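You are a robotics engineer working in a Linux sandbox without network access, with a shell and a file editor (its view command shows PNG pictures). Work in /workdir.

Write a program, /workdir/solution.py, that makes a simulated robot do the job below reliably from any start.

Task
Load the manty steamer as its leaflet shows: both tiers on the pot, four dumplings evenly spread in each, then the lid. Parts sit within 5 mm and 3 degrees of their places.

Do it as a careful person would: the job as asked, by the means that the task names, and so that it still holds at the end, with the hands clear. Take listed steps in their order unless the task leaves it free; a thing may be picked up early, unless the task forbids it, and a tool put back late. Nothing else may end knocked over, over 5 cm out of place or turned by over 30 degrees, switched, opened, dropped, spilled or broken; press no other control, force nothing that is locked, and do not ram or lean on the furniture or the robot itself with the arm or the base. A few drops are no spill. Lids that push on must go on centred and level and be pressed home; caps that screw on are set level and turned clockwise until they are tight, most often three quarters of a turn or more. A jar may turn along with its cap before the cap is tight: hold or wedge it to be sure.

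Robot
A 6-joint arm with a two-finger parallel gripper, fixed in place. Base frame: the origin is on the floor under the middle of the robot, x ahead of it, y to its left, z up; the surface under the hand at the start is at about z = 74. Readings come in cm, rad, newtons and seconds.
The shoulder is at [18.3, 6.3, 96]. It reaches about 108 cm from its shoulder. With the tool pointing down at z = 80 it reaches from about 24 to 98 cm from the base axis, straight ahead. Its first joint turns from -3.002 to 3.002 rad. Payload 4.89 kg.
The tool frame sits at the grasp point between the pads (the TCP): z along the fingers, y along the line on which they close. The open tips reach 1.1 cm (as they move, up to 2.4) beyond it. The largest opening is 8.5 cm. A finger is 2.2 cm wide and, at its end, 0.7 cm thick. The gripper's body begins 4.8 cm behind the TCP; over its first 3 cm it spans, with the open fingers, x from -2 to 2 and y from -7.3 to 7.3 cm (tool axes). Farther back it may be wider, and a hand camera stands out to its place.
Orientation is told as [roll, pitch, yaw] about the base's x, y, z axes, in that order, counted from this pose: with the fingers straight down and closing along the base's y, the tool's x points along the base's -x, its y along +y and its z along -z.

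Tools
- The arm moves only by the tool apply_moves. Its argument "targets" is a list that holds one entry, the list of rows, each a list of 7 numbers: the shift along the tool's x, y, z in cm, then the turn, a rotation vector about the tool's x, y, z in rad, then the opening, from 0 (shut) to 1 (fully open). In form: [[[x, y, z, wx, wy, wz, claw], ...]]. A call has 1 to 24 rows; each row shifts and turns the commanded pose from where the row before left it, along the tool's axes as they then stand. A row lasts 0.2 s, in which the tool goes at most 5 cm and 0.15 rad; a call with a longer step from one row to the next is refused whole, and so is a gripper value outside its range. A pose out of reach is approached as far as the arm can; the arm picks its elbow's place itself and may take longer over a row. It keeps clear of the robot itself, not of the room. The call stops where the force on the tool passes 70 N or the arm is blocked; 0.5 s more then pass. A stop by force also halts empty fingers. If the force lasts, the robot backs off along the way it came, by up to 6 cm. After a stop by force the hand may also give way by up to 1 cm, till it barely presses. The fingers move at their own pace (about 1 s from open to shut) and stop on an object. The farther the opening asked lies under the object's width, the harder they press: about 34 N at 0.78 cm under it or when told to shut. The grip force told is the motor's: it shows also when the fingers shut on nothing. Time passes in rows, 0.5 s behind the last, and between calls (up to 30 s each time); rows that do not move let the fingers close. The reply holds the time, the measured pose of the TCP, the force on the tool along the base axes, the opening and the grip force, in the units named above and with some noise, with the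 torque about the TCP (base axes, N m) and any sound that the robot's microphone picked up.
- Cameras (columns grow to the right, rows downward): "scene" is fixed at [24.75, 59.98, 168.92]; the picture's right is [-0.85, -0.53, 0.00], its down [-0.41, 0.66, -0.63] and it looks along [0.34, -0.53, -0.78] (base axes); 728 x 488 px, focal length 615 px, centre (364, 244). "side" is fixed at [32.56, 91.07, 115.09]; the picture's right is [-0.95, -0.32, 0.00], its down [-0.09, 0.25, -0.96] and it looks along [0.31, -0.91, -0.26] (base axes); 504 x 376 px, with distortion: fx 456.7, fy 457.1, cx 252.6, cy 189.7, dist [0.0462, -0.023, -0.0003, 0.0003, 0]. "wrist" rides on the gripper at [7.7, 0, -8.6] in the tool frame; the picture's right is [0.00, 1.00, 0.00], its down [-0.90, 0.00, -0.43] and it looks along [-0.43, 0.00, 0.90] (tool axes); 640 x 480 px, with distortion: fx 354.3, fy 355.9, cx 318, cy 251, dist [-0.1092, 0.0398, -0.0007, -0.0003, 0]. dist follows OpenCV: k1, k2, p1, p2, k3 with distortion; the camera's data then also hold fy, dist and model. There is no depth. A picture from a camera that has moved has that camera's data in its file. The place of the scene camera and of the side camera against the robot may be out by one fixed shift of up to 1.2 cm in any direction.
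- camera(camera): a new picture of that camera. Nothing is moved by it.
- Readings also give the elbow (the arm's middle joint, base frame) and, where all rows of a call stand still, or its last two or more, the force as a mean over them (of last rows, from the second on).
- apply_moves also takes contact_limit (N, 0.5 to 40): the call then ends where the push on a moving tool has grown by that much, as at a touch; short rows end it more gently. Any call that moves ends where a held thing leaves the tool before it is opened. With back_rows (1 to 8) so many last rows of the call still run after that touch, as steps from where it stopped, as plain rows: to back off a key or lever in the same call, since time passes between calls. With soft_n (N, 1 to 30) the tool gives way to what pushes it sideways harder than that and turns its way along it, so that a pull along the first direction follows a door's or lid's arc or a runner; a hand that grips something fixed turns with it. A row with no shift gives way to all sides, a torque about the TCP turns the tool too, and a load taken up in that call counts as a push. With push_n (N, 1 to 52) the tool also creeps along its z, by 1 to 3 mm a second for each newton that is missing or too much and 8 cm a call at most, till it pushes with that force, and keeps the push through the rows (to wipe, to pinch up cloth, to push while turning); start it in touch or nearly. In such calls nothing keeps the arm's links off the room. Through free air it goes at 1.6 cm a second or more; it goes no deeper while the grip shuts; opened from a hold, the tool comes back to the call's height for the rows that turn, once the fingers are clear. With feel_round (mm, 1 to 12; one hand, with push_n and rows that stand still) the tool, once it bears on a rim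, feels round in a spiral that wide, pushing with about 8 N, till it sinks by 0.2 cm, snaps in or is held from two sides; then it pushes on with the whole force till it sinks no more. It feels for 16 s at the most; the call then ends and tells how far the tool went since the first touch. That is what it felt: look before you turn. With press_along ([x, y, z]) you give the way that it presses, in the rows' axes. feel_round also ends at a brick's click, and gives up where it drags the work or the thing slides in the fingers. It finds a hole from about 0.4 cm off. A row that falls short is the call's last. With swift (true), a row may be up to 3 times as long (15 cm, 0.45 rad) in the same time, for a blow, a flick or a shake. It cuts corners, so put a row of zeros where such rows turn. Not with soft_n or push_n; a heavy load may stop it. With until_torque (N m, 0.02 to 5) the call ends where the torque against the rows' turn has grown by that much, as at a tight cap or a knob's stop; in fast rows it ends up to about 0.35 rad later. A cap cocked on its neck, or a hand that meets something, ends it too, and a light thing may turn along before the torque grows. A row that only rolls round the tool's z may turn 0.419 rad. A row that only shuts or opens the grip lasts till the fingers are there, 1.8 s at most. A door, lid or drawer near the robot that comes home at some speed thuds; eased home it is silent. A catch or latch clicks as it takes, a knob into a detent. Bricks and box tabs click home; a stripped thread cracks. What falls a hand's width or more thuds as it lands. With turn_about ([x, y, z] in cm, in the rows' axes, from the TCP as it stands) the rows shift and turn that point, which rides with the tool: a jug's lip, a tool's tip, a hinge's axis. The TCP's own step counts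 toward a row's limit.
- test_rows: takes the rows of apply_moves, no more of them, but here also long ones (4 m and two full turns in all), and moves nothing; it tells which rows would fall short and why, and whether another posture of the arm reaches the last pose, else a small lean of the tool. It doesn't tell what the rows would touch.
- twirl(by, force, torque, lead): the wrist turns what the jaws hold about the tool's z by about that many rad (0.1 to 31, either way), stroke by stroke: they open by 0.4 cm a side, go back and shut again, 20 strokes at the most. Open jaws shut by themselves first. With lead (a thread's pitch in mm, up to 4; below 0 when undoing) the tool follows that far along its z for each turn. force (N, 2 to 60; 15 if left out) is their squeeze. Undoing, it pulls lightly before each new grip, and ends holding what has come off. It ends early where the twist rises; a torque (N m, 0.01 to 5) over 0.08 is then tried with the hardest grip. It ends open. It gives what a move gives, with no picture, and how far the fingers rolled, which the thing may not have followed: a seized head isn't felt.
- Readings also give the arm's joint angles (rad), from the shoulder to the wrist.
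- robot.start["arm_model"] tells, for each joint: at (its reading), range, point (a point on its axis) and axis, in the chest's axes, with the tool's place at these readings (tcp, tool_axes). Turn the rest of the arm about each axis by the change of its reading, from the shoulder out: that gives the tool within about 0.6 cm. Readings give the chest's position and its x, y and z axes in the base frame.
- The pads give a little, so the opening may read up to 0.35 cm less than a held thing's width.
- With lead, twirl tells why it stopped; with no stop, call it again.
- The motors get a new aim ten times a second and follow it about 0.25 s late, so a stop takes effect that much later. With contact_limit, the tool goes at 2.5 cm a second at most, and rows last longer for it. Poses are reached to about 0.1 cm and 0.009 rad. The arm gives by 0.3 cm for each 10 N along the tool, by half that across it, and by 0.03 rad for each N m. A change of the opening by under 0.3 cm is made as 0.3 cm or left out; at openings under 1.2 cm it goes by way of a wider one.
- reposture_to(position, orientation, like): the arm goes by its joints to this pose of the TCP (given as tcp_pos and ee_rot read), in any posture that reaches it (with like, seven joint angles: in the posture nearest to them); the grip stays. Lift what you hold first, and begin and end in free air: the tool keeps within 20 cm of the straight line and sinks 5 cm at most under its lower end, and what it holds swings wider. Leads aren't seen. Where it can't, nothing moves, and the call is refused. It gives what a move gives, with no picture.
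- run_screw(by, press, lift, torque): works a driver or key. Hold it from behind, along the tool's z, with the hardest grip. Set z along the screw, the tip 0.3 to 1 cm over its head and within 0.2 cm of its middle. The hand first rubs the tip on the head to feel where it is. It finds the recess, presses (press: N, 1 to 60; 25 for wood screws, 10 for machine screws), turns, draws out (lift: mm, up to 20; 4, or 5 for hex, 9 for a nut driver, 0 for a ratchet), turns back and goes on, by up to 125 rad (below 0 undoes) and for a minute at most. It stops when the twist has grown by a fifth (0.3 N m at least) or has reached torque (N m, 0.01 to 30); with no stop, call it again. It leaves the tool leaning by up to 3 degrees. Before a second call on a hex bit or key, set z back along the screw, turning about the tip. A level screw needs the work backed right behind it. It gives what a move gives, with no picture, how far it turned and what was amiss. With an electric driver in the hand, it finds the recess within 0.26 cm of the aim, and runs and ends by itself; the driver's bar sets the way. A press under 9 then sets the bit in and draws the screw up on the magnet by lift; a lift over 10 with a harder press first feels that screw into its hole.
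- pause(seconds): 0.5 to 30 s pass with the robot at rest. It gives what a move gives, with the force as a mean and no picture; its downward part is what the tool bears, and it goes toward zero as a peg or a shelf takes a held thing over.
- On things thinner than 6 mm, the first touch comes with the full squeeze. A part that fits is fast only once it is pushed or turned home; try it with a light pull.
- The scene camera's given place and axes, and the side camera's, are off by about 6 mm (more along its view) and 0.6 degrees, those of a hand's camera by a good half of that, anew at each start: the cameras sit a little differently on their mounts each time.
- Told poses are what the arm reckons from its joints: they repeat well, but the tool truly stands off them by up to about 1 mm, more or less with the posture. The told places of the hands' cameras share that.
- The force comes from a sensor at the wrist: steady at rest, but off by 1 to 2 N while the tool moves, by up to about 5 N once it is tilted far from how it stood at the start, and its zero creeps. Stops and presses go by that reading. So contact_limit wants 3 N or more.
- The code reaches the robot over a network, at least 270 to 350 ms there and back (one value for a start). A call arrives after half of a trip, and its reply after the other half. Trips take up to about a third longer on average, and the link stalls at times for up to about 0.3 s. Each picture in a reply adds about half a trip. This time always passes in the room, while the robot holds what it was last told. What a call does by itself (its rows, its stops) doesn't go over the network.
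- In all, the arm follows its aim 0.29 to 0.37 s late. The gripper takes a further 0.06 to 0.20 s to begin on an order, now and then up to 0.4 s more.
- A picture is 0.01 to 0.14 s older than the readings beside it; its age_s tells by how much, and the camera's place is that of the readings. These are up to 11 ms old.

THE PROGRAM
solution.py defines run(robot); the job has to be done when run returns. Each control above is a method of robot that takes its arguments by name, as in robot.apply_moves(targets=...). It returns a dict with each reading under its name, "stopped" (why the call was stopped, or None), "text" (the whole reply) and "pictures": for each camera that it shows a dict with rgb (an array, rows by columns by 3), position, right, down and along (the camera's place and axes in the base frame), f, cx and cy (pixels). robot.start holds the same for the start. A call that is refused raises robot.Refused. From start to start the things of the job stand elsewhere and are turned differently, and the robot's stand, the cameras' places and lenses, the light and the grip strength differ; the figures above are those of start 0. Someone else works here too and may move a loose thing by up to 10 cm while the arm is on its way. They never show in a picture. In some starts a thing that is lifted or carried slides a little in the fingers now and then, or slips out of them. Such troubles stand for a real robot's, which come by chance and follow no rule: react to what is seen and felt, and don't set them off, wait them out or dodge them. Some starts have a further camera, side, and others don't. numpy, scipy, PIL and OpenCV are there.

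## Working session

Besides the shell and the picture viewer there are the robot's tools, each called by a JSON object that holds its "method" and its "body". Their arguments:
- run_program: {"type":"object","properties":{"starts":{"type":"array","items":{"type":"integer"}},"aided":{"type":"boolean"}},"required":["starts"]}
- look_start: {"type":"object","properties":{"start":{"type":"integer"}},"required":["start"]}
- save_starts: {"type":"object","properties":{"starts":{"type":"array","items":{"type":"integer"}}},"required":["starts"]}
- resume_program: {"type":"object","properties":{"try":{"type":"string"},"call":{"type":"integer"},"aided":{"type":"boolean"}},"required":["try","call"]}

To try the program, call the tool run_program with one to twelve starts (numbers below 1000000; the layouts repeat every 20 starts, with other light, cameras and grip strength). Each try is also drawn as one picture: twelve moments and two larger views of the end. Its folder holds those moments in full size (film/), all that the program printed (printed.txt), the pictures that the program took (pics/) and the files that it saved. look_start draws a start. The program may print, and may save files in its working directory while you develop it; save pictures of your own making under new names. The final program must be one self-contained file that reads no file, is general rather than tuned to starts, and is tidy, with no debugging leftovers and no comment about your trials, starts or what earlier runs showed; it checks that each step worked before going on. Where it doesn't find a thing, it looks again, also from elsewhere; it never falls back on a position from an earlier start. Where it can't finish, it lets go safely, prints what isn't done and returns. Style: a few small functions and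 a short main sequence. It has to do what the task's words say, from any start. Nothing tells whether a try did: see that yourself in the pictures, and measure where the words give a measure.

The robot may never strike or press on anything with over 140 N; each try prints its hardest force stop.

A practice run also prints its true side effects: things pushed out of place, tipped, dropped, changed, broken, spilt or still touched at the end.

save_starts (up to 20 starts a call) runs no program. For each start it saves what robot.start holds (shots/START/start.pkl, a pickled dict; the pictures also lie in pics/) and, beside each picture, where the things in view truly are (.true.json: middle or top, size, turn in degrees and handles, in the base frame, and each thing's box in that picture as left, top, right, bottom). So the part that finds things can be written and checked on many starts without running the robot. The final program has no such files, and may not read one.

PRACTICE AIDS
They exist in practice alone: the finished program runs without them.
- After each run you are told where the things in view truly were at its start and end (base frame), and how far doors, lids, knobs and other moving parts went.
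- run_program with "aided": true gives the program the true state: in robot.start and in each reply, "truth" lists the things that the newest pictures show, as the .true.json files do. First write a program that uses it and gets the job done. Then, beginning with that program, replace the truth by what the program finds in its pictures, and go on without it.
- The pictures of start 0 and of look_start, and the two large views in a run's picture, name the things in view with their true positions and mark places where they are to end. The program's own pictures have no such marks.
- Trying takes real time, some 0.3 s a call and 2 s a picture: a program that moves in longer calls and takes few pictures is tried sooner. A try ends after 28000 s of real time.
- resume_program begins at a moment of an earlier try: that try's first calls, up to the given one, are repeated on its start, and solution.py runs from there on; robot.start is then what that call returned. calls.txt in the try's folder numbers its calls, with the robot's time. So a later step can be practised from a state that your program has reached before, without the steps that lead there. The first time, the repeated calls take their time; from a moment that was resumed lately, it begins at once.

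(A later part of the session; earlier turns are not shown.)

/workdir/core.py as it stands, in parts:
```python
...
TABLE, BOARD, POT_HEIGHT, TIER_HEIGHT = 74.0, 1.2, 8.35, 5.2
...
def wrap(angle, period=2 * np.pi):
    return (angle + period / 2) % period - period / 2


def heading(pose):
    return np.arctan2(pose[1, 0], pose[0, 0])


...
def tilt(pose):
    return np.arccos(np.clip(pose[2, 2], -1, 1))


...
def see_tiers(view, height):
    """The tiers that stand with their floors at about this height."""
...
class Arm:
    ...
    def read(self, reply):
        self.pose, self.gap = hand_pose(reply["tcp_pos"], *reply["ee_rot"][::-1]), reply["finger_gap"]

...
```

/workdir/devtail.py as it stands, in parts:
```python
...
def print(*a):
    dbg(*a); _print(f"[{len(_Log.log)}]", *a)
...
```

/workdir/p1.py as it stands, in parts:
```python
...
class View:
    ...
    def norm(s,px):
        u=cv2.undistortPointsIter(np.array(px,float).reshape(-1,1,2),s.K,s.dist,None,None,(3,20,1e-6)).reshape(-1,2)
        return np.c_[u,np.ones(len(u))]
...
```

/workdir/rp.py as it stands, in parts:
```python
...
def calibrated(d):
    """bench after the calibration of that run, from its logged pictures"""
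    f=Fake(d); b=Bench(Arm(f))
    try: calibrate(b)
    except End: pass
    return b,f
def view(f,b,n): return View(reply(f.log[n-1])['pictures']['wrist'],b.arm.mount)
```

```bash
cd /workdir && wc runs/016_start38/log.txt; grep -nE "dbg|Trying|INJ|inj|cover|fill|rest|hand|size_up" runs/016_start38/log.txt | cut -c1-200 | head -120; cat runs/016_start38/printed.txt | tail -30
```

```text
  313  3602 28338 runs/016_start38/log.txt
24:24 cover>locate>look_at n=13 t=55.8 p=[59.97, -8.4, 100.9] r=[ 0.2  0.6 -8.1] gap=8.53 F=[0.7, -1.0, 0.0] M=[0.14, 0.1, 0.0]
25:25 cover>locate>look_at>look
26:26 cover>locate>look_at n=10 t=59.5 p=[46.84, 18.65, 92.59] r=[-0.1 -0.2 21.4] gap=8.53 F=[0.2, -0.4, 0.2] M=[0.06, 0.01, 0.02]
27:27 cover>locate>look_at>look
28:28 cover>move_cover>choose>reaches
29:29 cover>move_cover>pick n=6 t=63.7 p=[39.83, 25.27, 85.4] r=[-0.1  0.  36.8] gap=2.56 F=[0.3, -0.2, 0.0] M=[0.02, 0.05, 0.01]
30:30 cover>move_cover>pick>look
31:31 cover>move_cover>pick>take n=4 t=67.8 p=[39.87, 25.28, 78.92] r=[-0.1  0.  36.7] gap=2.56 F=[0.4, 0.4, 0.7] M=[-0.07, 0.07, 0.02]
32:32 cover>move_cover>pick>take>grip n=1 t=69.6 p=[39.87, 25.28, 78.94] r=[-0.3  0.  36.8] gap=0.4 F=[0.1, 0.4, 1.5] M=[-0.27, 0.03, 0.02]
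33:33 cover>move_cover>put_cover>choose>reaches
34:34 cover>move_cover>put_cover n=14 t=73.8 p=[53.25, -1.03, 89.26] r=[ 0.1 -0.1 34.6] gap=0.4 F=[0.3, 0.4, -2.7] M=[0.08, 0.16, 0.01]
35:35 cover>move_cover>put_cover>look
36:   # in hand [-0.11 -0.03 -0.05] [-0.29  0.4  -0.08]
37:36 cover>move_cover>put_cover n=2 t=75.8 p=[53.22, -0.9, 88.46] r=[-1.  -0.1 34.6] gap=0.4 F=[0.0, 0.0, -1.8] M=[0.14, 0.12, 0.02]
38:37 cover>move_cover>put_cover>lower n=1 t=77.3 p=[53.26, -1.01, 87.23] r=[-0.8 -0.1 34.6] gap=0.4 F=[-0.1, 0.2, -1.4] M=[0.11, 0.09, 0.02]
39:38 cover>move_cover>put_cover>lower n=9 t=79.6 p=[53.24, -1.0, 86.45] r=[-0.7 -0.1 34.6] gap=0.4 F=[-3.6, 0.0, 5.0] M=[0.31, -0.23, 0.04] STOP: row 7: the force on the tool changed by
40:39 cover>move_cover>put_cover>look
41:   # rest True [ 0.16 -0.   -0.03 -0.01]
42:40 cover>move_cover>put_cover>leave>grip n=1 t=81.8 p=[53.25, -0.99, 86.46] r=[-0.6  0.4 34.6] gap=2.48 F=[-0.3, 0.1, -0.1] M=[-0.02, -0.04, 0.02]
43:41 cover>move_cover>put_cover>leave n=3 t=83.4 p=[53.23, -0.88, 91.48] r=[-0.6  0.4 34.6] gap=2.48 F=[0.3, -0.3, -0.7] M=[0.05, 0.04, -0.01]
44:42 cover>look_at n=9 t=86.2 p=[59.12, -8.5, 104.17] r=[-0.2 -0.1 -8.1] gap=2.48 F=[0.5, -0.2, -0.2] M=[0.02, 0.08, 0.02]
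45:43 cover>look_at>look
46:   # cover [ 0.09 -0.08 -0.13 -0.03 -0.11] [0. 0. 0.]
47:44 fill>locate>look_at n=4 t=88.8 p=[59.98, -8.64, 105.4] r=[ 0.3  0.1 -8.6] gap=2.48 F=[0.5, 0.1, -0.8] M=[-0.02, 0.09, 0.0]
48:45 fill>locate>look_at>look
49:46 fill>locate>look_at n=11 t=93.0 p=[47.33, -38.87, 91.27] r=[  0.1   0.1 -39.3] gap=2.48 F=[1.0, 0.2, -0.5] M=[-0.03, 0.16, 0.02]
50:47 fill>locate>look_at>look
51:48 fill>pick_dumpling>choose>reaches
52:49 fill>pick_dumpling>pick n=7 t=97.9 p=[43.28, -35.09, 84.26] r=[  0.2  -0.1 -59.9] gap=6.01 F=[0.4, -0.5, -0.1] M=[0.06, 0.08, 0.04]
53:50 fill>pick_dumpling>pick>look
55:51 fill>pick_dumpling>pick>take n=4 t=102.1 p=[43.23, -35.12, 77.61] r=[ -0.3   0.  -60.4] gap=6.01 F=[-0.2, -0.6, -0.4] M=[0.06, -0.01, 0.03]
56:52 fill>pick_dumpling>pick>take>grip n=1 t=104.5 p=[43.22, -35.11, 77.65] r=[ -0.3   0.  -60.4] gap=4.56 F=[-0.2, -0.2, 0.4] M=[0.07, 0.03, 0.02]
57:53 fill>put_dumpling>dumpling_hand>choose>reaches
58:54 fill>put_dumpling>bring n=16 t=109.2 p=[54.99, -4.91, 89.87] r=[  0.    0.4 -50. ] gap=4.56 F=[0.8, 0.1, 0.0] M=[-0.03, 0.13, 0.04]
59:55 fill>put_dumpling>lower n=3 t=112.0 p=[55.07, -5.08, 85.28] r=[  0.2  -0.3 -50. ] gap=4.56 F=[0.0, -0.4, -0.6] M=[0.05, 0.01, 0.03]
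60:56 fill>put_dumpling>lower n=10 t=114.3 p=[55.11, -4.95, 84.35] r=[  0.2  -0.2 -50. ] gap=4.56 F=[0.5, 0.3, -0.1] M=[-0.02, 0.1, 0.01] STOP: row 7: the force on the tool changed by
61:57 fill>put_dumpling>leave>grip n=1 t=115.9 p=[55.11, -4.95, 84.35] r=[  0.2  -0.2 -50. ] gap=6.01 F=[0.5, 0.1, -0.1] M=[-0.02, 0.07, 0.02]
62:58 fill>put_dumpling>leave n=3 t=117.5 p=[55.1, -4.95, 89.33] r=[  0.2  -0.3 -50. ] gap=6.01 F=[0.1, -0.7, -0.6] M=[0.1, 0.01, 0.0]
63:59 fill>locate>look_at n=9 t=120.3 p=[60.05, -8.69, 105.33] r=[-0.1  0.3 -8. ] gap=6.01 F=[-0.1, -0.3, -0.3] M=[0.04, 0.0, 0.01]
64:60 fill>locate>look_at>look
65:61 fill>locate>look_at n=12 t=124.6 p=[53.74, -45.57, 91.29] r=[  0.1  -0.1 -40.2] gap=6.01 F=[0.2, 0.5, -0.3] M=[-0.07, 0.06, 0.02]
66:62 fill>locate>look_at>look
67:63 fill>pick_dumpling>choose>reaches
68:64 fill>pick_dumpling>pick n=7 t=128.7 p=[49.57, -42.16, 84.24] r=[  0.    0.3 -60.2] gap=6.01 F=[0.8, -0.7, 0.0] M=[0.09, 0.12, 0.01]
69:65 fill>pick_dumpling>pick>look
71:66 fill>pick_dumpling>pick>take n=4 t=132.9 p=[49.65, -42.22, 77.66] r=[ -0.1   0.3 -60.2] gap=6.01 F=[0.0, 0.1, 0.7] M=[-0.02, 0.02, 0.03]
72:67 fill>pick_dumpling>pick>take>grip n=1 t=135.1 p=[49.64, -42.22, 77.68] r=[  0.    0.3 -60.2] gap=4.56 F=[0.1, 0.0, 0.6] M=[0.01, 0.04, 0.04]
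73:68 fill>put_dumpling>dumpling_hand>choose>reaches
74:69 fill>put_dumpling>bring n=24 t=141.3 p=[60.59, -8.15, 91.4] r=[ 0.1  0.1 31.7] gap=4.56 F=[-0.3, 0.2, 0.0] M=[-0.03, -0.04, 0.01]
75:70 fill>put_dumpling>bring n=4 t=147.4 p=[61.59, -5.04, 94.6] r=[ 0.   0.2 40.3] gap=0.0 F=[0.4, -0.1, -0.4] M=[0.02, 0.06, 0.0]
76:   # Trying again: it has slipped out of the fingers.
78:72 fill>locate>look_at n=10 t=152.2 p=[59.96, -8.67, 105.34] r=[ 0.1  0.1 -8.3] gap=0.0 F=[0.2, 0.3, 0.3] M=[-0.04, 0.04, 0.0]
79:73 fill>locate>look_at>look
80:   # fill 0.07/2 1.69/1
81:74 fill>pick_dumpling>choose>reaches
82:75 fill>pick_dumpling>pick n=7 t=157.0 p=[62.23, -6.76, 90.87] r=[ 0.1 -0.1 19.9] gap=6.01 F=[0.3, -0.6, 0.0] M=[0.07, 0.05, 0.01]
83:76 fill>pick_dumpling>pick>look
85:77 fill>pick_dumpling>pick>take n=4 t=161.1 p=[62.17, -6.68, 84.41] r=[-0.4  0.1 19.9] gap=6.01 F=[0.5, -0.7, 0.3] M=[0.1, 0.08, 0.04]
86:78 fill>pick_dumpling>pick>take>grip n=1 t=163.3 p=[62.18, -6.68, 84.44] r=[-0.4  0.  19.9] gap=4.51 F=[0.4, -0.5, 0.3] M=[0.09, 0.06, 0.03]
87:79 fill>put_dumpling>dumpling_hand>choose>reaches
88:80 fill>put_dumpling>bring n=7 t=166.1 p=[61.69, -5.2, 89.79] r=[ 0.4  0.  40. ] gap=4.51 F=[0.8, -0.8, -0.1] M=[0.1, 0.14, 0.03]
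89:81 fill>put_dumpling>lower n=3 t=168.9 p=[61.65, -5.21, 85.24] r=[ 0.   0.2 40. ] gap=4.51 F=[0.4, -0.4, -0.8] M=[0.05, 0.05, 0.04]
90:82 fill>put_dumpling>lower n=10 t=171.2 p=[61.62, -5.2, 84.45] r=[-0.3  0.  39.9] gap=4.51 F=[0.7, -0.1, 1.0] M=[0.02, 0.07, 0.03] STOP: row 7: the force on the tool changed by
91:83 fill>put_dumpling>leave>grip n=1 t=172.8 p=[61.62, -5.2, 84.45] r=[-0.3  0.  39.9] gap=5.96 F=[0.5, -0.1, 1.0] M=[0.02, 0.08, 0.04]
92:84 fill>put_dumpling>leave n=3 t=174.4 p=[61.57, -5.19, 89.44] r=[-0.3  0.  39.9] gap=5.96 F=[-0.1, -0.7, -1.0] M=[0.09, 0.0, -0.01]
93:85 fill>locate>look_at n=10 t=177.3 p=[59.99, -8.66, 105.32] r=[ 0.1  0.  -7.9] gap=5.96 F=[0.5, -0.4, -0.3] M=[0.06, 0.08, 0.01]
94:86 fill>locate>look_at>look
95:87 fill>locate>look_at n=9 t=181.1 p=[57.24, -28.5, 91.44] r=[  0.2   0.  -26.4] gap=5.96 F=[0.6, -0.2, 0.1] M=[0.03, 0.11, 0.02]
96:88 fill>locate>look_at>look
97:89 fill>pick_dumpling>choose>reaches
98:90 fill>pick_dumpling>pick n=12 t=186.0 p=[52.72, -26.3, 84.36] r=[ 0.   0.5 29.7] gap=5.96 F=[0.5, -0.7, -0.4] M=[0.09, 0.07, 0.03]
99:91 fill>pick_dumpling>pick>look
101:92 fill>pick_dumpling>pick>take n=4 t=190.4 p=[52.61, -26.19, 77.7] r=[ 0.   0.  30.2] gap=5.96 F=[0.4, -1.0, 0.1] M=[0.12, 0.06, 0.03]
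102:93 fill>pick_dumpling>pick>take>grip n=1 t=192.6 p=[52.6, -26.19, 77.71] r=[-0.1  0.  30.2] gap=4.6 F=[0.2, -0.9, 0.4] M=[0.11, 0.05, 0.02]
103:94 fill>put_dumpling>dumpling_hand>choose>reaches
104:95 fill>put_dumpling>bring n=11 t=199.3 p=[54.87, -11.65, 96.74] r=[ 0.1 -0.1 39.8] gap=0.0 F=[0.5, -0.6, 0.0] M=[0.09, 0.07, -0.01]
105:   # Trying again: it has slipped out of the fingers.
107:97 fill>locate>look_at n=10 t=203.8 p=[60.02, -8.67, 105.38] r=[-0.1 -0.1 -8.3] gap=0.0 F=[0.2, -0.6, -0.2] M=[0.08, 0.02, 0.01]
108:98 fill>locate>look_at>look
109:99 fill>locate>look_at>drawn_in>reaches
110:100 fill>locate>look_at>drawn_in>reaches
111:101 fill>locate>look_at n=14 t=209.3 p=[56.79, -52.97, 91.15] r=[  0.2   0.2 -43. ] gap=0.0 F=[1.2, -0.1, 0.5] M=[0.01, 0.18, 0.01]
112:102 fill>locate>look_at>look
113:103 fill>pick_dumpling>choose>reaches
114:104 fill>pick_dumpling>pick>drawn_in>reaches
115:105 fill>pick_dumpling>pick n=6 t=213.3 p=[52.71, -49.41, 84.24] r=[  0.1   0.  -30.1] gap=5.96 F=[0.6, 0.2, 0.0] M=[-0.04, 0.09, 0.01]
116:106 fill>pick_dumpling>pick>look
118:107 fill>pick_dumpling>pick>take n=4 t=217.4 p=[52.7, -49.38, 77.7] r=[  0.1   0.  -30.1] gap=5.96 F=[0.4, 0.0, -0.1] M=[0.0, 0.07, 0.02]
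119:108 fill>pick_dumpling>pick>take>grip n=1 t=219.3 p=[52.69, -49.36, 77.72] r=[  0.    0.  -30.1] gap=4.47 F=[-0.1, 0.7, 2.6] M=[-0.02, 0.07, 0.01]
120:109 fill>put_dumpling>dumpling_hand>choose>reaches
121:110 fill>put_dumpling>bring n=17 t=224.1 p=[54.81, -11.56, 89.79] r=[ 0.  -0.1 40.2] gap=4.47 F=[0.2, -0.7, 0.1] M=[0.09, 0.04, 0.01]
122:111 fill>put_dumpling>lower n=3 t=226.8 p=[54.76, -11.64, 85.33] r=[ 0.   0.  40.1] gap=4.47 F=[0.5, -0.2, -1.2] M=[0.04, 0.07, 0.04]
123:112 fill>put_dumpling>lower n=11 t=229.2 p=[54.77, -11.63, 84.44] r=[ 0.   0.  40.1] gap=4.47 F=[0.1, 0.4, 0.7] M=[-0.04, 0.05, 0.03] STOP: row 7: the force on the tool changed by
124:113 fill>put_dumpling>leave>grip n=1 t=230.7 p=[54.78, -11.64, 84.43] r=[ 0.   0.  40.1] gap=6.05 F=[0.3, 0.3, 0.3] M=[-0.05, 0.06, 0.02]
125:114 fill>put_dumpling>leave n=3 t=232.3 p=[54.81, -11.66, 89.46] r=[ 0.  -0.1 40.1] gap=6.05 F=[-0.3, 0.2, -0.8] M=[-0.04, -0.03, 0.01]
126:115 fill>locate>look_at n=10 t=235.3 p=[60.07, -8.59, 105.29] r=[-0.3  0.1 -8.4] gap=6.05 F=[0.4, -0.4, -0.2] M=[0.06, 0.07, 0.02]
127:116 fill>locate>look_at>look
128:117 fill>locate>look_at n=9 t=239.1 p=[43.39, -24.49, 91.42] r=[ -0.2   0.3 -29.8] gap=6.05 F=[0.1, 0.5, 0.6] M=[-0.07, 0.03, 0.0]
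129:118 fill>locate>look_at>look
130:119 fill>locate>look_at n=5 t=241.8 p=[44.15, -19.86, 91.42] r=[  0.2   0.  -24.1] gap=6.05 F=[0.3, -0.3, 0.0] M=[0.04, 0.03, 0.02]
131:120 fill>locate>look_at>look
132:121 fill>pick_dumpling>choose>reaches
133:122 fill>pick_dumpling>pick n=13 t=246.7 p=[39.49, -17.6, 83.19] r=[  0.    0.1 -90.1] gap=6.05 F=[0.5, -0.3, 0.4] M=[0.04, 0.08, 0.02]
134:123 fill>pick_dumpling>pick>look
136:124 fill>pick_dumpling>pick>take n=4 t=250.9 p=[39.43, -17.61, 76.49] r=[  0.    0.1 -90. ] gap=6.05 F=[1.1, 0.2, 1.0] M=[-0.04, 0.19, 0.02]
137:125 fill>pick_dumpling>pick>take>grip n=1 t=253.3 p=[39.44, -17.61, 76.52] r=[  0.    0.1 -90. ] gap=4.56 F=[1.0, 0.2, 0.8] M=[-0.05, 0.15, 0.01]
138:126 fill>put_dumpling>dumpling_hand>choose>reaches
139:127 fill>put_dumpling>bring n=13 t=260.8 p=[61.51, -11.74, 94.72] r=[ -0.1  -0.1 -50.1] gap=0.0 F=[0.3, 0.0, -0.7] M=[-0.02, 0.05, 0.0]
140:   # Trying again: it has slipped out of the fingers.
142:129 fill>locate>look_at n=9 t=265.3 p=[59.98, -8.61, 105.42] r=[ 0.1 -0.1 -8.1] gap=0.0 F=[-0.1, -1.0, -0.4] M=[0.14, 0.0, 0.02]
143:130 fill>locate>look_at>look
144:   # fill 0.17/0 0.06/1 0.97/0 0.09/3
145:131 fill>pick_dumpling>choose>reaches
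146:132 fill>pick_dumpling>pick n=7 t=270.0 p=[60.43, -11.94, 91.07] r=[  0.    0.1 -40.1] gap=6.01 F=[0.1, -0.1, 0.4] M=[0.02, 0.04, 0.02]
147:133 fill>pick_dumpling>pick>look
149:134 fill>pick_dumpling>pick>take n=4 t=274.3 p=[60.55, -11.99, 84.39] r=[ -0.1   0.2 -40.1] gap=6.01 F=[0.4, -0.2, -0.4] M=[0.02, 0.06, 0.01]
150:135 fill>pick_dumpling>pick>take>grip n=1 t=276.7 p=[60.55, -11.99, 84.43] r=[  0.    0.1 -40. ] gap=4.6 F=[0.4, -0.1, -0.2] M=[0.0, 0.07, 0.02]
151:136 fill>put_dumpling>dumpling_hand>choose>reaches
152:137 fill>put_dumpling>bring n=6 t=279.2 p=[61.49, -11.77, 89.81] r=[  0.1   0.2 -50.1] gap=4.6 F=[0.0, -0.4, -0.6] M=[0.05, 0.02, 0.01]
153:138 fill>put_dumpling>lower n=3 t=282.0 p=[61.51, -11.75, 85.29] r=[ -0.1  -0.2 -50.3] gap=4.6 F=[0.3, -0.5, -0.3] M=[0.07, 0.06, 0.02]
   dropped in fill>put_dumpling>bring row 3 of 4 near [61.58, -5.02, 89.59]
[70] Trying again: it has slipped out of the fingers.
   dropped in fill>put_dumpling>bring row 6 of 11 near [54.86, -11.58, 91.72]
[95] Trying again: it has slipped out of the fingers.
   dropped in fill>put_dumpling>bring row 10 of 13 near [61.53, -11.77, 89.71]
[127] Trying again: it has slipped out of the fingers.
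   dropped in fill>put_dumpling>bring row 7 of 24 near [45.69, -31.77, 83.22]
[217] Trying again: it has slipped out of the fingers.
```

```bash
cd /workdir && grep -E "#|cover>move" runs/016_start38/log.txt | grep -v refit | cut -c1-180 | tail -62; ls runs/016_start38
```

```text
30 cover>move_cover>pick>look
31 cover>move_cover>pick>take n=4 t=67.8 p=[39.87, 25.28, 78.92] r=[-0.1  0.  36.7] gap=2.56 F=[0.4, 0.4, 0.7] M=[-0.07, 0.07, 0.02]
32 cover>move_cover>pick>take>grip n=1 t=69.6 p=[39.87, 25.28, 78.94] r=[-0.3  0.  36.8] gap=0.4 F=[0.1, 0.4, 1.5] M=[-0.27, 0.03, 0.02]
33 cover>move_cover>put_cover>choose>reaches
34 cover>move_cover>put_cover n=14 t=73.8 p=[53.25, -1.03, 89.26] r=[ 0.1 -0.1 34.6] gap=0.4 F=[0.3, 0.4, -2.7] M=[0.08, 0.16, 0.01]
35 cover>move_cover>put_cover>look
   # in hand [-0.11 -0.03 -0.05] [-0.29  0.4  -0.08]
36 cover>move_cover>put_cover n=2 t=75.8 p=[53.22, -0.9, 88.46] r=[-1.  -0.1 34.6] gap=0.4 F=[0.0, 0.0, -1.8] M=[0.14, 0.12, 0.02]
37 cover>move_cover>put_cover>lower n=1 t=77.3 p=[53.26, -1.01, 87.23] r=[-0.8 -0.1 34.6] gap=0.4 F=[-0.1, 0.2, -1.4] M=[0.11, 0.09, 0.02]
38 cover>move_cover>put_cover>lower n=9 t=79.6 p=[53.24, -1.0, 86.45] r=[-0.7 -0.1 34.6] gap=0.4 F=[-3.6, 0.0, 5.0] M=[0.31, -0.23, 0.04] STOP: row 7: the force on the tool changed
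39 cover>move_cover>put_cover>look
   # rest True [ 0.16 -0.   -0.03 -0.01]
40 cover>move_cover>put_cover>leave>grip n=1 t=81.8 p=[53.25, -0.99, 86.46] r=[-0.6  0.4 34.6] gap=2.48 F=[-0.3, 0.1, -0.1] M=[-0.02, -0.04, 0.02]
41 cover>move_cover>put_cover>leave n=3 t=83.4 p=[53.23, -0.88, 91.48] r=[-0.6  0.4 34.6] gap=2.48 F=[0.3, -0.3, -0.7] M=[0.05, 0.04, -0.01]
   # cover [ 0.09 -0.08 -0.13 -0.03 -0.11] [0. 0. 0.]
   # Trying again: it has slipped out of the fingers.
   # fill 0.07/2 1.69/1
   # Trying again: it has slipped out of the fingers.
   # Trying again: it has slipped out of the fingers.
   # fill 0.17/0 0.06/1 0.97/0 0.09/3
   # fill 0.18/1 0.06/2 0.12/1 0.08/3
   # fill 0.18/0 0.06/2 0.12/1 0.08/3
148 cover>move_cover>choose>reaches
149 cover>move_cover>pick n=7 t=301.4 p=[64.47, 27.34, 85.41] r=[ 0.   0.  31.5] gap=2.56 F=[0.4, -0.3, -0.9] M=[0.04, 0.07, 0.03]
150 cover>move_cover>pick>look
151 cover>move_cover>pick>take n=4 t=305.6 p=[64.62, 27.39, 78.87] r=[ 0.   0.1 32. ] gap=2.56 F=[0.6, 0.4, 0.0] M=[-0.06, 0.11, 0.02]
152 cover>move_cover>pick>take>grip n=1 t=307.4 p=[64.61, 27.38, 78.91] r=[-0.2  0.  31.9] gap=0.44 F=[0.4, 0.3, 0.7] M=[-0.26, 0.07, 0.0]
153 cover>move_cover>put_cover>choose>reaches
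154 cover>move_cover>put_cover n=16 t=311.9 p=[53.29, -1.03, 93.82] r=[ 0.3 -0.2 34.7] gap=0.4 F=[-0.3, -0.4, -1.7] M=[0.18, 0.07, 0.02]
155 cover>move_cover>put_cover>look
   # in hand [ 0.13 -0.01 -0.03] [ 0.2  -0.28  0.13]
156 cover>move_cover>put_cover n=2 t=314.1 p=[53.24, -1.0, 92.98] r=[-0.7  0.  34.2] gap=0.4 F=[0.1, -0.7, -1.7] M=[0.22, 0.15, 0.0]
157 cover>move_cover>put_cover>lower n=1 t=315.5 p=[53.29, -1.09, 91.86] r=[-0.8  0.1 34.2] gap=0.4 F=[0.1, -0.2, -1.2] M=[0.16, 0.11, 0.02]
158 cover>move_cover>put_cover>lower n=9 t=317.9 p=[53.24, -1.05, 91.01] r=[-0.8  0.2 34.3] gap=0.4 F=[-0.1, -0.3, 0.6] M=[0.21, 0.12, 0.02] STOP: row 7: the force on the tool chan
159 cover>move_cover>put_cover>look
   # rest True [ 0.1   0.   -0.06 -0.  ]
160 cover>move_cover>put_cover>leave>grip n=1 t=320.1 p=[53.24, -1.04, 91.01] r=[-0.7  0.1 34.3] gap=2.48 F=[0.6, -0.4, 0.4] M=[0.06, 0.1, 0.03]
161 cover>move_cover>put_cover>leave n=3 t=321.7 p=[53.19, -0.95, 96.05] r=[-0.7  0.1 34.3] gap=2.48 F=[0.3, -1.1, -1.2] M=[0.14, 0.07, 0.01]
   # cover [ 0.15 -0.04 -0.07 -0.03 -0.03] [-0.08 -0.13 -0.  ]
   # Trying again: it has slipped out of the fingers.
   # fill 0.13/1 0.17/1 0.09/0 0.11/2
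   # fill 0.13/1 0.16/2 0.11/1 0.12/3
263 cover>move_cover>choose>reaches
264 cover>move_cover>pick>drawn_in>reaches
265 cover>move_cover>pick>drawn_in>reaches
266 cover>move_cover>pick n=6 t=536.1 p=[71.01, -37.31, 86.72] r=[  0.1   0.2 -30.5] gap=6.01 F=[0.4, -0.1, -0.2] M=[0.0, 0.06, 0.02]
267 cover>move_cover>pick>look
268 cover>move_cover>pick>take n=4 t=540.3 p=[71.12, -37.24, 80.27] r=[ -0.3   0.6 -30. ] gap=6.01 F=[0.0, 0.1, -0.5] M=[-0.01, 0.01, 0.03]
269 cover>move_cover>pick>take>grip n=1 t=542.1 p=[71.12, -37.24, 80.29] r=[ -0.3   0.6 -30. ] gap=3.15 F=[0.0, 0.0, -0.4] M=[0.01, -0.03, 0.0]
270 cover>move_cover>put_cover>choose>reaches
271 cover>move_cover>put_cover>drawn_in>reaches
272 cover>move_cover>put_cover n=17 t=547.2 p=[58.36, -8.64, 99.88] r=[  0.   0. -34.] gap=3.15 F=[0.2, -0.5, -2.0] M=[0.07, 0.04, 0.02]
273 cover>move_cover>put_cover>look
   # in hand [ 0.01 -0.01 -0.06] [ 0.2  -0.42  0.  ]
274 cover>move_cover>put_cover n=2 t=549.2 p=[58.47, -8.62, 98.95] r=[ -0.4   0.3 -34.5] gap=3.15 F=[0.6, -0.2, -1.6] M=[0.01, 0.09, 0.03]
275 cover>move_cover>put_cover>lower n=1 t=550.7 p=[58.56, -8.58, 97.9] r=[  0.    0.7 -34. ] gap=3.15 F=[0.6, -0.1, -1.4] M=[0.01, 0.11, 0.02]
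276 cover>move_cover>put_cover>lower n=9 t=553.1 p=[58.51, -8.65, 97.04] r=[ -0.4   0.5 -34. ] gap=3.15 F=[0.1, -0.1, -0.8] M=[-0.04, 0.01, 0.05] STOP: row 8: the force on the tool
277 cover>move_cover>put_cover>look
   # rest True [ 0.24  0.04 -0.01  0.01]
278 cover>move_cover>put_cover>leave>grip n=1 t=555.5 p=[58.51, -8.65, 97.04] r=[ -0.4   0.5 -34. ] gap=6.09 F=[-0.3, -0.2, -0.4] M=[0.03, -0.02, 0.02]
279 cover>move_cover>put_cover>leave n=3 t=557.1 p=[58.58, -8.61, 102.09] r=[ -0.7   0.5 -34.6] gap=6.09 F=[0.4, -0.2, -0.5] M=[0.02, 0.08, 0.0]
   # cover [  1.69   0.09   0.04   0.21 -85.71] [-0.12 -0.2  -0.  ]
calls.txt
film
film.png
log.pkl
log.txt
pics
printed.txt
solution.py
```

```bash
cd /workdir && cat rp.py; sed -n '/^161 /,/^263 /p' runs/016_start38/log.txt | grep -vE "reaches|look$" | cut -c1-190
```

```text
"""offline replay of a logged run through the current core; stops at the first mismatch"""
import pickle,cv2,numpy as np,sys,importlib
import core
from core import *
np.set_printoptions(precision=2,suppress=True,linewidth=200)
core.dbg=lambda *a:None
class End(BaseException): pass
class Fake:
    class Refused(Exception): pass
    def __init__(s,d,upto=10**9):
        s.start,s.log=pickle.load(open(d+'/log.pkl','rb')); s.n=0; s.upto=min(upto,len(s.log))
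    def __getattr__(s,name):
        def call(**kw):
            if s.n>=s.upto or s.log[s.n][0]!=name: raise End
            s.n+=1; return reply(s.log[s.n-1])
        return call
def reply(e):
    r=dict(e[2]); r['pictures']={k:dict(p,rgb=cv2.imdecode(p['png'],1)) for k,p in r['pictures'].items()}; return r
def calibrated(d):
    """bench after the calibration of that run, from its logged pictures"""
    f=Fake(d); b=Bench(Arm(f))
    try: calibrate(b)
    except End: pass
    return b,f
def view(f,b,n): return View(reply(f.log[n-1])['pictures']['wrist'],b.arm.mount)
161 cover>move_cover>put_cover>leave n=3 t=321.7 p=[53.19, -0.95, 96.05] r=[-0.7  0.1 34.3] gap=2.48 F=[0.3, -1.1, -1.2] M=[0.14, 0.07, 0.01]
162 cover>look_at n=9 t=324.5 p=[59.15, -8.55, 108.7] r=[ 0.2  0.1 -8.1] gap=2.48 F=[-0.3, 0.3, -0.1] M=[-0.05, -0.03, 0.0]
   # cover [ 0.15 -0.04 -0.07 -0.03 -0.03] [-0.08 -0.13 -0.  ]
164 fill>locate>look_at n=4 t=327.1 p=[59.87, -8.76, 109.98] r=[ 0.2  0.1 -8.1] gap=2.48 F=[-0.1, -0.1, -0.5] M=[0.01, 0.0, 0.0]
166 fill>locate>look_at n=9 t=330.8 p=[42.77, -24.09, 96.09] r=[ -0.3   0.  -29.8] gap=2.48 F=[0.2, -0.1, -0.5] M=[0.02, 0.06, 0.03]
169 fill>pick_dumpling>pick n=14 t=336.7 p=[37.34, -18.9, 83.25] r=[  0.2 -25.  -70.1] gap=6.01 F=[-0.3, -0.8, 0.2] M=[0.11, -0.06, 0.08]
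   # refit [ 0.06  0.01 -0.51] [0.82 0.91] 26.40
171 fill>pick_dumpling>pick>take n=4 t=341.1 p=[38.34, -21.61, 76.96] r=[ -0.3 -25.  -69.8] gap=6.01 F=[0.2, -0.5, 0.6] M=[0.09, 0.03, 0.04]
172 fill>pick_dumpling>pick>take>grip n=1 t=343.4 p=[38.32, -21.59, 76.97] r=[ -0.3 -25.  -69.8] gap=4.56 F=[-0.1, -0.9, 3.7] M=[0.15, -0.01, 0.07]
174 fill>put_dumpling>bring n=15 t=347.8 p=[55.29, -5.28, 94.43] r=[  0.1   5.2 -50.1] gap=4.56 F=[1.1, -0.1, -0.9] M=[0.01, 0.19, 0.02]
175 fill>put_dumpling>lower n=3 t=350.7 p=[55.02, -5.12, 89.95] r=[  0.1   5.1 -50.1] gap=4.56 F=[0.6, -0.2, -0.5] M=[0.01, 0.11, 0.03]
176 fill>put_dumpling>lower n=11 t=353.1 p=[55.1, -5.22, 89.1] r=[  0.1   5.1 -50.1] gap=4.56 F=[0.6, -0.2, 0.2] M=[-0.02, 0.09, 0.02] STOP: row 7: the force on the tool changed by
177 fill>put_dumpling>leave>grip n=1 t=354.7 p=[55.09, -5.22, 89.1] r=[  0.1   5.1 -50.1] gap=6.01 F=[0.7, 0.0, -0.2] M=[-0.02, 0.13, 0.03]
178 fill>put_dumpling>leave n=3 t=356.2 p=[55.36, -5.46, 94.07] r=[  0.1   5.1 -50.1] gap=6.01 F=[-0.2, 0.0, -0.3] M=[-0.01, -0.02, 0.0]
179 fill>locate>look_at n=9 t=359.1 p=[59.9, -8.69, 109.99] r=[-0.2  0.3 -8.2] gap=6.01 F=[0.6, 0.3, -0.5] M=[-0.06, 0.11, 0.01]
181 fill>locate>look_at n=15 t=363.9 p=[48.02, -56.18, 95.89] r=[  0.3  -0.2 -49.3] gap=6.01 F=[0.8, 0.4, -1.2] M=[-0.06, 0.13, 0.01]
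184 fill>pick_dumpling>pick n=8 t=368.1 p=[44.8, -52.26, 84.33] r=[ -0.2   0.2 -70.3] gap=6.01 F=[0.5, 0.1, -0.1] M=[-0.02, 0.09, 0.03]
   # refit [ 0.02 -0.   -0.12] [0.95 0.82] 0.00
186 fill>pick_dumpling>pick>take n=4 t=372.3 p=[44.85, -52.34, 77.53] r=[ -0.2   0.2 -70.3] gap=6.01 F=[0.7, -0.4, 0.0] M=[0.05, 0.11, 0.01]
187 fill>pick_dumpling>pick>take>grip n=1 t=374.4 p=[44.85, -52.35, 77.56] r=[ -0.1   0.2 -70.3] gap=4.6 F=[0.7, 0.0, 0.0] M=[0.0, 0.09, 0.01]
189 fill>put_dumpling>bring n=22 t=380.2 p=[61.45, -5.05, 94.17] r=[-0.2 -0.1 40.3] gap=4.6 F=[0.3, 0.4, -0.1] M=[-0.06, 0.06, 0.02]
190 fill>put_dumpling>lower n=3 t=382.9 p=[61.65, -5.17, 89.79] r=[ 0.   0.3 39.7] gap=4.6 F=[0.0, -0.7, -0.6] M=[0.1, 0.02, 0.03]
191 fill>put_dumpling>lower n=10 t=385.3 p=[61.61, -5.13, 88.9] r=[-0.1 -0.1 40.3] gap=4.6 F=[0.2, 0.5, 0.2] M=[-0.04, 0.04, 0.02] STOP: row 7: the force on the tool changed by
192 fill>put_dumpling>leave>grip n=1 t=386.9 p=[61.61, -5.14, 88.9] r=[-0.1 -0.1 40.2] gap=6.01 F=[0.1, 0.6, 0.4] M=[-0.09, 0.02, 0.02]
193 fill>put_dumpling>leave n=3 t=388.5 p=[61.68, -5.19, 93.86] r=[-0.2 -0.1 40.2] gap=6.01 F=[0.2, 0.2, -1.0] M=[-0.04, 0.03, 0.01]
194 fill>locate>look_at n=10 t=391.5 p=[59.92, -8.77, 110.02] r=[ 0.   0.3 -8.4] gap=6.01 F=[0.9, 0.0, 0.4] M=[0.0, 0.14, 0.01]
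196 fill>locate>survey n=17 t=397.4 p=[34.89, -64.95, 117.87] r=[ 0.1  0.1 -0.2] gap=8.53 F=[0.8, -0.4, 0.0] M=[0.06, 0.11, 0.01]
200 fill>locate>survey n=11 t=401.9 p=[62.03, -45.03, 118.1] r=[ 0.1  0.1 -0.2] gap=8.53 F=[-0.3, -0.3, 0.0] M=[0.03, -0.02, 0.02]
203 fill>locate>survey n=10 t=405.9 p=[67.96, -14.97, 118.08] r=[ 0.   0.1 -0.2] gap=8.53 F=[0.2, -0.4, -0.8] M=[0.05, 0.04, 0.03]
205 fill>locate>survey n=11 t=409.6 p=[61.79, 19.99, 118.06] r=[0.  0.1 0.3] gap=8.53 F=[0.3, -0.8, -1.3] M=[0.11, 0.06, 0.02]
207 fill>locate>survey n=10 t=413.2 p=[35.01, 30.08, 117.93] r=[ 0.2 -0.3 -0.3] gap=8.53 F=[-0.2, -0.2, -0.7] M=[0.03, -0.03, 0.02]
209 fill>locate>look_at n=21 t=422.3 p=[43.46, -47.58, 96.14] r=[ -0.1   0.1 -47.6] gap=8.53 F=[0.3, -0.1, 0.5] M=[0.0, 0.07, 0.02]
212 fill>pick_dumpling>pick n=7 t=426.8 p=[40.29, -43.31, 84.27] r=[ -0.1  -0.1 -59.9] gap=6.01 F=[0.1, 0.2, -0.2] M=[-0.04, 0.04, 0.01]
   # refit [ 0.01 -0.   -0.14] [0.96 0.83] 0.00
214 fill>pick_dumpling>pick>take n=4 t=431.1 p=[40.35, -43.3, 77.59] r=[ -0.1   0.  -60.4] gap=6.01 F=[-0.3, -0.2, 0.2] M=[0.02, -0.04, 0.03]
215 fill>pick_dumpling>pick>take>grip n=1 t=433.5 p=[40.35, -43.31, 77.62] r=[ -0.1   0.  -60.4] gap=4.47 F=[-0.6, -0.4, 0.1] M=[0.07, -0.08, 0.04]
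217 fill>put_dumpling>bring n=24 t=440.4 p=[45.66, -31.76, 88.17] r=[  0.1   0.  -23.6] gap=0.0 F=[0.0, -0.1, -1.6] M=[0.02, 0.01, 0.0]
   # Trying again: it has slipped out of the fingers.
218 withdraw n=5 t=442.4 p=[45.65, -31.72, 104.05] r=[  0.1   0.  -23.6] gap=0.0 F=[0.4, 0.0, -1.0] M=[-0.01, 0.07, 0.0]
219 fill>locate>look_at n=10 t=445.4 p=[59.91, -8.92, 109.9] r=[ 0.1 -0.1 -8.8] gap=0.0 F=[0.3, 0.3, -0.2] M=[-0.05, 0.04, 0.01]
221 fill>locate>look_at n=15 t=450.4 p=[38.95, -56.72, 96.17] r=[ -0.1  -0.3 -55.5] gap=0.0 F=[0.5, 0.1, -0.7] M=[-0.02, 0.08, 0.03]
224 fill>pick_dumpling>pick n=15 t=456.5 p=[32.79, -52.66, 83.24] r=[  0.2 -24.8   0. ] gap=6.05 F=[-0.4, -0.4, -0.8] M=[0.05, -0.08, 0.04]
   # refit [-0.02  0.   -0.35] [0.65 0.93] 25.86
226 fill>pick_dumpling>pick>take n=4 t=460.8 p=[35.51, -52.7, 76.92] r=[  0.1 -24.8   0. ] gap=6.05 F=[-0.2, 0.0, 0.8] M=[0.02, 0.03, 0.02]
227 fill>pick_dumpling>pick>take>grip n=1 t=463.1 p=[35.5, -52.7, 76.94] r=[  0.1 -24.8   0. ] gap=4.47 F=[-0.2, 0.2, 0.6] M=[-0.01, 0.01, 0.01]
229 fill>put_dumpling>bring n=22 t=468.9 p=[54.9, -11.59, 94.37] r=[-0.2  0.  39.8] gap=4.47 F=[-0.1, 0.0, -0.4] M=[0.0, -0.01, 0.03]
230 fill>put_dumpling>lower n=3 t=471.7 p=[54.87, -11.65, 89.95] r=[ 0.2 -0.2 40.3] gap=4.47 F=[0.5, 0.3, -0.1] M=[-0.05, 0.09, 0.03]
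231 fill>put_dumpling>lower n=11 t=474.2 p=[54.92, -11.6, 89.04] r=[-0.1  0.1 39.8] gap=4.47 F=[-0.2, 0.0, 0.8] M=[0.0, -0.02, 0.03] STOP: row 8: the force on the tool changed by
232 fill>put_dumpling>leave>grip n=1 t=475.7 p=[54.92, -11.59, 89.04] r=[-0.1  0.1 39.8] gap=6.05 F=[-0.3, 0.0, 0.0] M=[0.0, -0.03, 0.02]
233 fill>put_dumpling>leave n=3 t=477.4 p=[54.89, -11.58, 94.01] r=[-0.1  0.1 39.8] gap=6.05 F=[0.1, -0.6, -0.6] M=[0.07, 0.02, 0.01]
234 fill>locate>look_at n=10 t=480.3 p=[59.91, -8.76, 110.0] r=[ 0.  -0.1 -8.5] gap=6.05 F=[-0.5, -0.1, -0.6] M=[0.02, -0.07, 0.01]
236 fill>locate>survey n=9 t=484.7 p=[47.97, 11.94, 118.17] r=[ 0.1  0.1 -0.1] gap=8.53 F=[0.3, 0.1, -0.6] M=[-0.02, 0.04, 0.02]
238 fill>locate>survey n=10 t=488.3 p=[48.12, -18.04, 117.9] r=[ 0.2  0.1 -0.1] gap=8.53 F=[0.3, 0.3, -1.0] M=[-0.04, 0.06, 0.03]
240 fill>locate>survey n=10 t=491.8 p=[48.13, -47.94, 118.06] r=[0.  0.  0.5] gap=8.53 F=[-0.3, -0.4, -0.6] M=[0.04, -0.03, 0.02]
242 fill>locate>look_at n=9 t=497.5 p=[48.22, -38.06, 96.04] r=[  0.    0.2 -38.4] gap=8.53 F=[0.6, -0.5, 0.3] M=[0.06, 0.09, 0.03]
245 fill>pick_dumpling>pick n=8 t=502.5 p=[44.43, -34.74, 84.27] r=[  0.    0.1 -60.2] gap=6.05 F=[0.0, -0.3, -0.6] M=[0.03, -0.01, 0.04]
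   # refit [ 0.03  0.   -0.19] [0.94 0.8 ] 0.00
247 fill>pick_dumpling>pick>take n=4 t=506.7 p=[44.46, -34.8, 77.64] r=[  0.    0.1 -60.2] gap=6.05 F=[0.3, -0.2, -0.2] M=[0.02, 0.06, 0.01]
248 fill>pick_dumpling>pick>take>grip n=1 t=508.9 p=[44.46, -34.81, 77.67] r=[  0.    0.1 -60.2] gap=4.43 F=[0.3, -0.4, 0.0] M=[0.04, 0.06, 0.02]
250 fill>put_dumpling>bring n=16 t=513.5 p=[61.49, -11.72, 94.3] r=[ -0.1  -0.1 -30. ] gap=4.43 F=[-1.1, -0.3, -1.1] M=[0.04, -0.14, 0.02]
251 fill>put_dumpling>lower n=3 t=516.3 p=[61.55, -11.82, 89.94] r=[ -0.1  -0.1 -30. ] gap=4.43 F=[-0.2, 0.1, -0.4] M=[-0.01, 0.0, 0.04]
252 fill>put_dumpling>lower n=11 t=518.9 p=[61.53, -11.81, 88.97] r=[  0.2   0.3 -30. ] gap=4.43 F=[0.3, 0.0, 0.2] M=[0.03, 0.06, 0.02] STOP: row 9: the force on the tool changed by
253 fill>put_dumpling>leave>grip n=1 t=520.5 p=[61.54, -11.76, 89.0] r=[  0.    0.2 -30. ] gap=6.01 F=[1.3, 2.3, 0.7] M=[-0.12, 0.16, 0.01]
254 fill>put_dumpling>leave n=3 t=522.0 p=[61.51, -11.86, 93.95] r=[  0.2   0.3 -30. ] gap=6.01 F=[0.3, 0.4, -0.9] M=[-0.04, 0.07, 0.01]
255 fill>locate>look_at n=7 t=524.4 p=[59.88, -8.6, 109.96] r=[-0.1  0.  -8.2] gap=6.01 F=[0.2, -0.2, -0.9] M=[0.04, 0.05, 0.01]
   # fill 0.13/1 0.17/1 0.09/0 0.11/2
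257 cover>fill>locate>look_at n=4 t=527.2 p=[60.1, -8.97, 109.96] r=[-0.1 -0.1 -8.2] gap=6.01 F=[-0.1, 0.8, -0.1] M=[-0.13, -0.01, 0.01]
   # fill 0.13/1 0.16/2 0.11/1 0.12/3
261 cover>locate>look_at n=11 t=532.1 p=[71.66, -37.8, 95.91] r=[  0.1   0.1 -27.8] gap=6.01 F=[0.0, 0.9, -0.8] M=[-0.14, 0.03, 0.02]
```

```bash
cd /workdir && cat > t1.py <<'E'
from rp import *
d='runs/016_start38'
b,f=calibrated(d)
print(b.table,[ (p[:3,3],np.degrees(heading(p))) for p in b.known[Stack]])
L=open(d+'/log.txt').read().split('\n')
for l in L:
    if l.endswith('look') and ('fill>locate>look_at>look' in l or 'cover>look_at' in l or 'put_cover>look' in l):
        n=int(l.split()[0]); v=view(f,b,n)
        if np.linalg.norm(v.eye[:2]-[53,-8])>10: continue
        h=b.table+POT_HEIGHT+(4.6 if n<159 else 9.2)-5.2
        for t in see_tiers(v,h):
            print(l, t[:3,3], '%.2f'%np.degrees(wrap(heading(t),np.pi)), '%.2f'%np.degrees(tilt(t)))
E
python3 t1.py
```

```text
74.0333816306864 [(array([58.18, -8.2 , 82.38]), np.float64(88.5))]
39 cover>move_cover>put_cover>look [58.31 -8.3  81.78] 88.44 0.16
43 cover>look_at>look [58.24 -8.4  81.76] 88.39 0.09
45 fill>locate>look_at>look [58.23 -8.39 81.75] 88.40 0.23
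60 fill>locate>look_at>look [58.22 -8.4  81.76] 88.40 0.14
73 fill>locate>look_at>look [58.22 -8.42 81.77] 88.39 0.10
86 fill>locate>look_at>look [58.22 -8.41 81.77] 88.37 0.39
98 fill>locate>look_at>look [58.2  -8.42 81.77] 88.43 0.34
116 fill>locate>look_at>look [58.24 -8.41 81.8 ] 88.41 0.23
130 fill>locate>look_at>look [58.21 -8.39 81.74] 88.42 0.34
143 fill>locate>look_at>look [58.21 -8.41 81.75] 88.41 0.32
145 cover>fill>locate>look_at>look [58.21 -8.4  81.76] 88.41 0.31
159 cover>move_cover>put_cover>look [58.25 -8.4  86.38] 88.44 0.10
163 cover>look_at>look [58.17 -8.47 86.35] 88.38 0.15
165 fill>locate>look_at>look [58.17 -8.49 86.36] 88.42 0.20
180 fill>locate>look_at>look [58.17 -8.49 86.37] 88.41 0.09
195 fill>locate>look_at>look [58.16 -8.48 86.36] 88.44 0.26
220 fill>locate>look_at>look [58.18 -8.49 86.36] 88.45 0.31
235 fill>locate>look_at>look [58.17 -8.48 86.37] 88.41 0.16
256 fill>locate>look_at>look [58.34 -8.7  86.38] 85.71 0.18
258 cover>fill>locate>look_at>look [58.39 -8.7  86.37] 85.71 0.31
```

```bash
cd /workdir && for s in 36 37 39; do echo == $s; grep -E "#" runs/016_start$s/log.txt | grep -v refit | cut -c1-150; tail -1 runs/016_start$s/log.txt | cut -c1-80; cat runs/016_start$s/printed.txt | grep dropped; done
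```

```text
== 36
   # in hand [ 0.08 -0.16  0.  ] [-0.36 -0.34  0.46]
   # rest True [ 0.13  0.11 -0.11  0.02]
   # cover [ 0.21  0.12 -0.12 -0.01 -0.06] [0. 0. 0.]
   # Trying again: it has slipped out of the fingers.
   # fill 2.57/2
   # Trying again: it has slipped out of the fingers.
   # fill 1.23/1
   # Trying again: it has slipped out of the fingers.
   # fill 2.20/1
   # Trying again: it has slipped out of the fingers.
   # fill 1.05/1
   # Trying again: it has slipped out of the fingers.
   # fill 2.29/0
   # fill 0.08/1 0.04/1 0.05/2 0.03/0
   # fill 0.08/1 0.05/1 0.05/2 0.02/1
   # in hand [ 0.03  0.17 -0.  ] [0.01 0.02 1.1 ]
   # rest True [ 0.19  0.12 -0.02 -0.02]
   # cover [ 0.28  0.02  0.03 -0.03  0.15] [ 0.12 -0.12 -0.  ]
   # Trying again: the dumpling is no longer where it was.
   # fill 0.11/1 0.05/1 0.07/3 0.04/1
   # fill 0.10/1 0.05/1 0.06/2 0.05/1
   # in hand [-0.1   0.02 -0.02] [-0.26 -0.25  0.  ]
   # rest True [0.19 0.03 0.04 0.01]
   # cover [ 1.7  -0.01  0.06  0.18 89.29] [ 0.14 -0.09  0.  ]
310 withdraw n=2 t=582.5 p=[57.88, -20.34, 114.35] r=[ -0.2   0.1 -19.4] gap=5.9
   dropped in fill>put_dumpling>bring row 19 of 24 near [60.05, -23.19, 91.53]
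   dropped in fill>put_dumpling>bring row 6 of 9 near [59.99, -23.2, 89.68]
   dropped in fill>put_dumpling>bring row 4 of 6 near [60.17, -23.34, 89.8]
   dropped in fill>put_dumpling>bring row 5 of 6 near [60.22, -23.36, 90.19]
   dropped in fill>put_dumpling>bring row 6 of 7 near [60.19, -23.23, 89.72]
== 37
   # in hand [ 0.09 -0.14  0.01] [-0.28 -0.19  0.59]
   # rest True [ 0.39  0.02 -0.12  0.04]
   # cover [ 0.05  0.03 -0.12 -0.02 -0.11] [0. 0. 0.]
   # Trying again: it has slipped out of the fingers.
   # Trying again: it has slipped out of the fingers.
   # Trying again: it has slipped out of the fingers.
   # fill 0.08/1 0.07/1 0.13/2 0.07/1
   # fill 0.08/1 0.07/1 0.12/2 0.07/1
   # in hand [ 0.02 -0.17 -0.02] [-0.05 -0.11  1.21]
   # rest True [ 0.17  0.01 -0.1   0.03]
   # cover [ 0.09  0.02 -0.05 -0.01 -0.34] [ 0.03 -0.12 -0.  ]
   # size_up [138.59   0.46   0.47  -0.75  52.61 -37.12  75.54   0.85   0.88   0.82   0.04]
   # Trying again: the dumpling is no longer where it was.
   # Trying again: it has slipped out of the fingers.
   # Trying again: it has slipped out of the fingers.
   # Trying again: it has slipped out of the fingers.
   # Trying again: it has slipped out of the fingers.
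   # fill 0.15/1 1.69/1
   # size_up [148.75  -0.31  -0.42  -0.85  49.22 -55.92  76.61   0.87   0.77   0.82   0.82]
   # fill 0.13/1 0.12/0 0.11/2 0.10/0
   # fill 0.13/1 0.10/1 0.10/2 0.10/1
   # in hand [-0.03 -0.06 -0.11] [ 0.17 -0.16 -0.  ]
   # rest True [0.36 0.05 0.03 0.  ]
   # cover [  1.24  -0.03   0.13   0.11 -89.1 ] [ 0.05 -0.17 -0.01]
438 withdraw n=2 t=753.9 p=[63.79, -30.13, 114.34] r=[ -0.1   0.2 -25.5] gap=6.0
   dropped in fill>put_dumpling>bring row 11 of 16 near [59.72, -32.86, 91.6]
   dropped in fill>put_dumpling>bring row 3 of 24 near [52.48, -65.17, 83.13]
   dropped in fill>put_dumpling>bring row 8 of 18 near [52.33, -40.1, 96.23]
   dropped in fill>put_dumpling>bring row 7 of 20 near [55.21, -49.29, 93.31]
   dropped in fill>put_dumpling>bring row 11 of 16 near [66.24, -26.34, 96.14]
== 39
   # in hand [-0.14 -0.18  0.01] [-0.45 -0.02  1.43]
   # rest True [ 0.43  0.02 -0.08  0.03]
   # cover [ 0.6   0.11 -0.19  0.01 -0.31] [0. 0. 0.]
   # Trying again: it has slipped out of the fingers.
   # fill 0.39/2
   # Trying again: it has slipped out of the fingers.
   # fill 0.11/3 0.05/1 0.12/5 0.08/3
   # fill 0.11/2 0.05/2 0.13/3 0.09/1
   # in hand [-0.15 -0.13 -0.02] [-0.02  0.01  1.55]
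   # rest True [ 0.41 -0.08 -0.1  -0.01]
   # cover [ 0.61 -0.05 -0.1  -0.01  0.26] [ 0.11 -0.19 -0.01]
   # Trying again: the dumpling is no longer where it was.
   # Trying again: it has slipped out of the fingers.
   # fill 0.98/2 0.19/3
   # Trying again: it has slipped out of the fingers.
   # fill 1.36/2 0.18/3
   # Trying again: it has slipped out of the fingers.
   # fill 0.15/2 0.55/4 0.16/3
   # size_up [136.15   0.46   0.52  -0.72  58.22 -36.96  75.67   0.88   0.84   0.82   0.21]
   # size_up [144.51  -0.45  -0.37  -0.81  49.7  -58.54  76.75   0.84   0.8    0.65   0.86]
   # fill 0.12/3 0.16/1 0.18/3 0.20/1
   # fill 0.12/2 0.15/2 0.18/3 0.18/3
   # in hand [0.17 0.15 0.  ] [ 0.08 -0.38 -0.  ]
   # rest True [ 0.57 -0.01 -0.01 -0.01]
   # cover [ 2.29  0.03  0.06  0.25 80.06] [ 0.06 -0.29 -0.  ]
394 withdraw n=2 t=778.8 p=[67.54, -26.44, 114.3] r=[  0.2  -0.2 -21.6] gap=6.05
   dropped in fill>put_dumpling>bring row 13 of 14 near [70.46, -28.55, 89.66]
   dropped in fill>put_dumpling>bring row 15 of 21 near [63.2, -31.06, 91.46]
   dropped in fill>put_dumpling>bring row 15 of 17 near [63.97, -29.78, 94.3]
   dropped in fill>put_dumpling>bring row 3 of 6 near [64.0, -29.86, 94.32]
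   dropped in fill>put_dumpling>bring row 4 of 15 near [63.42, -30.46, 96.38]
```

```bash
cd /workdir && for d in runs/01[0-5]_*; do if [ -f $d/log.txt ]; then grep -HE "gap=0.0 |left the|slipped" $d/log.txt | grep -vE "look_at|survey|withdraw|#" | cut -c1-190; fi; done
```

```text
runs/015_start25/log.txt:287 fill>put_aside>travel>move n=19 t=540.2 p=[48.58, -41.38, 86.47] r=[ -0.3   0.2 -59.7] gap=0.0 F=[0.3, -0.2, -0.2] M=[0.03, 0.04, -0.01] STOP: stopped in row 17:
```

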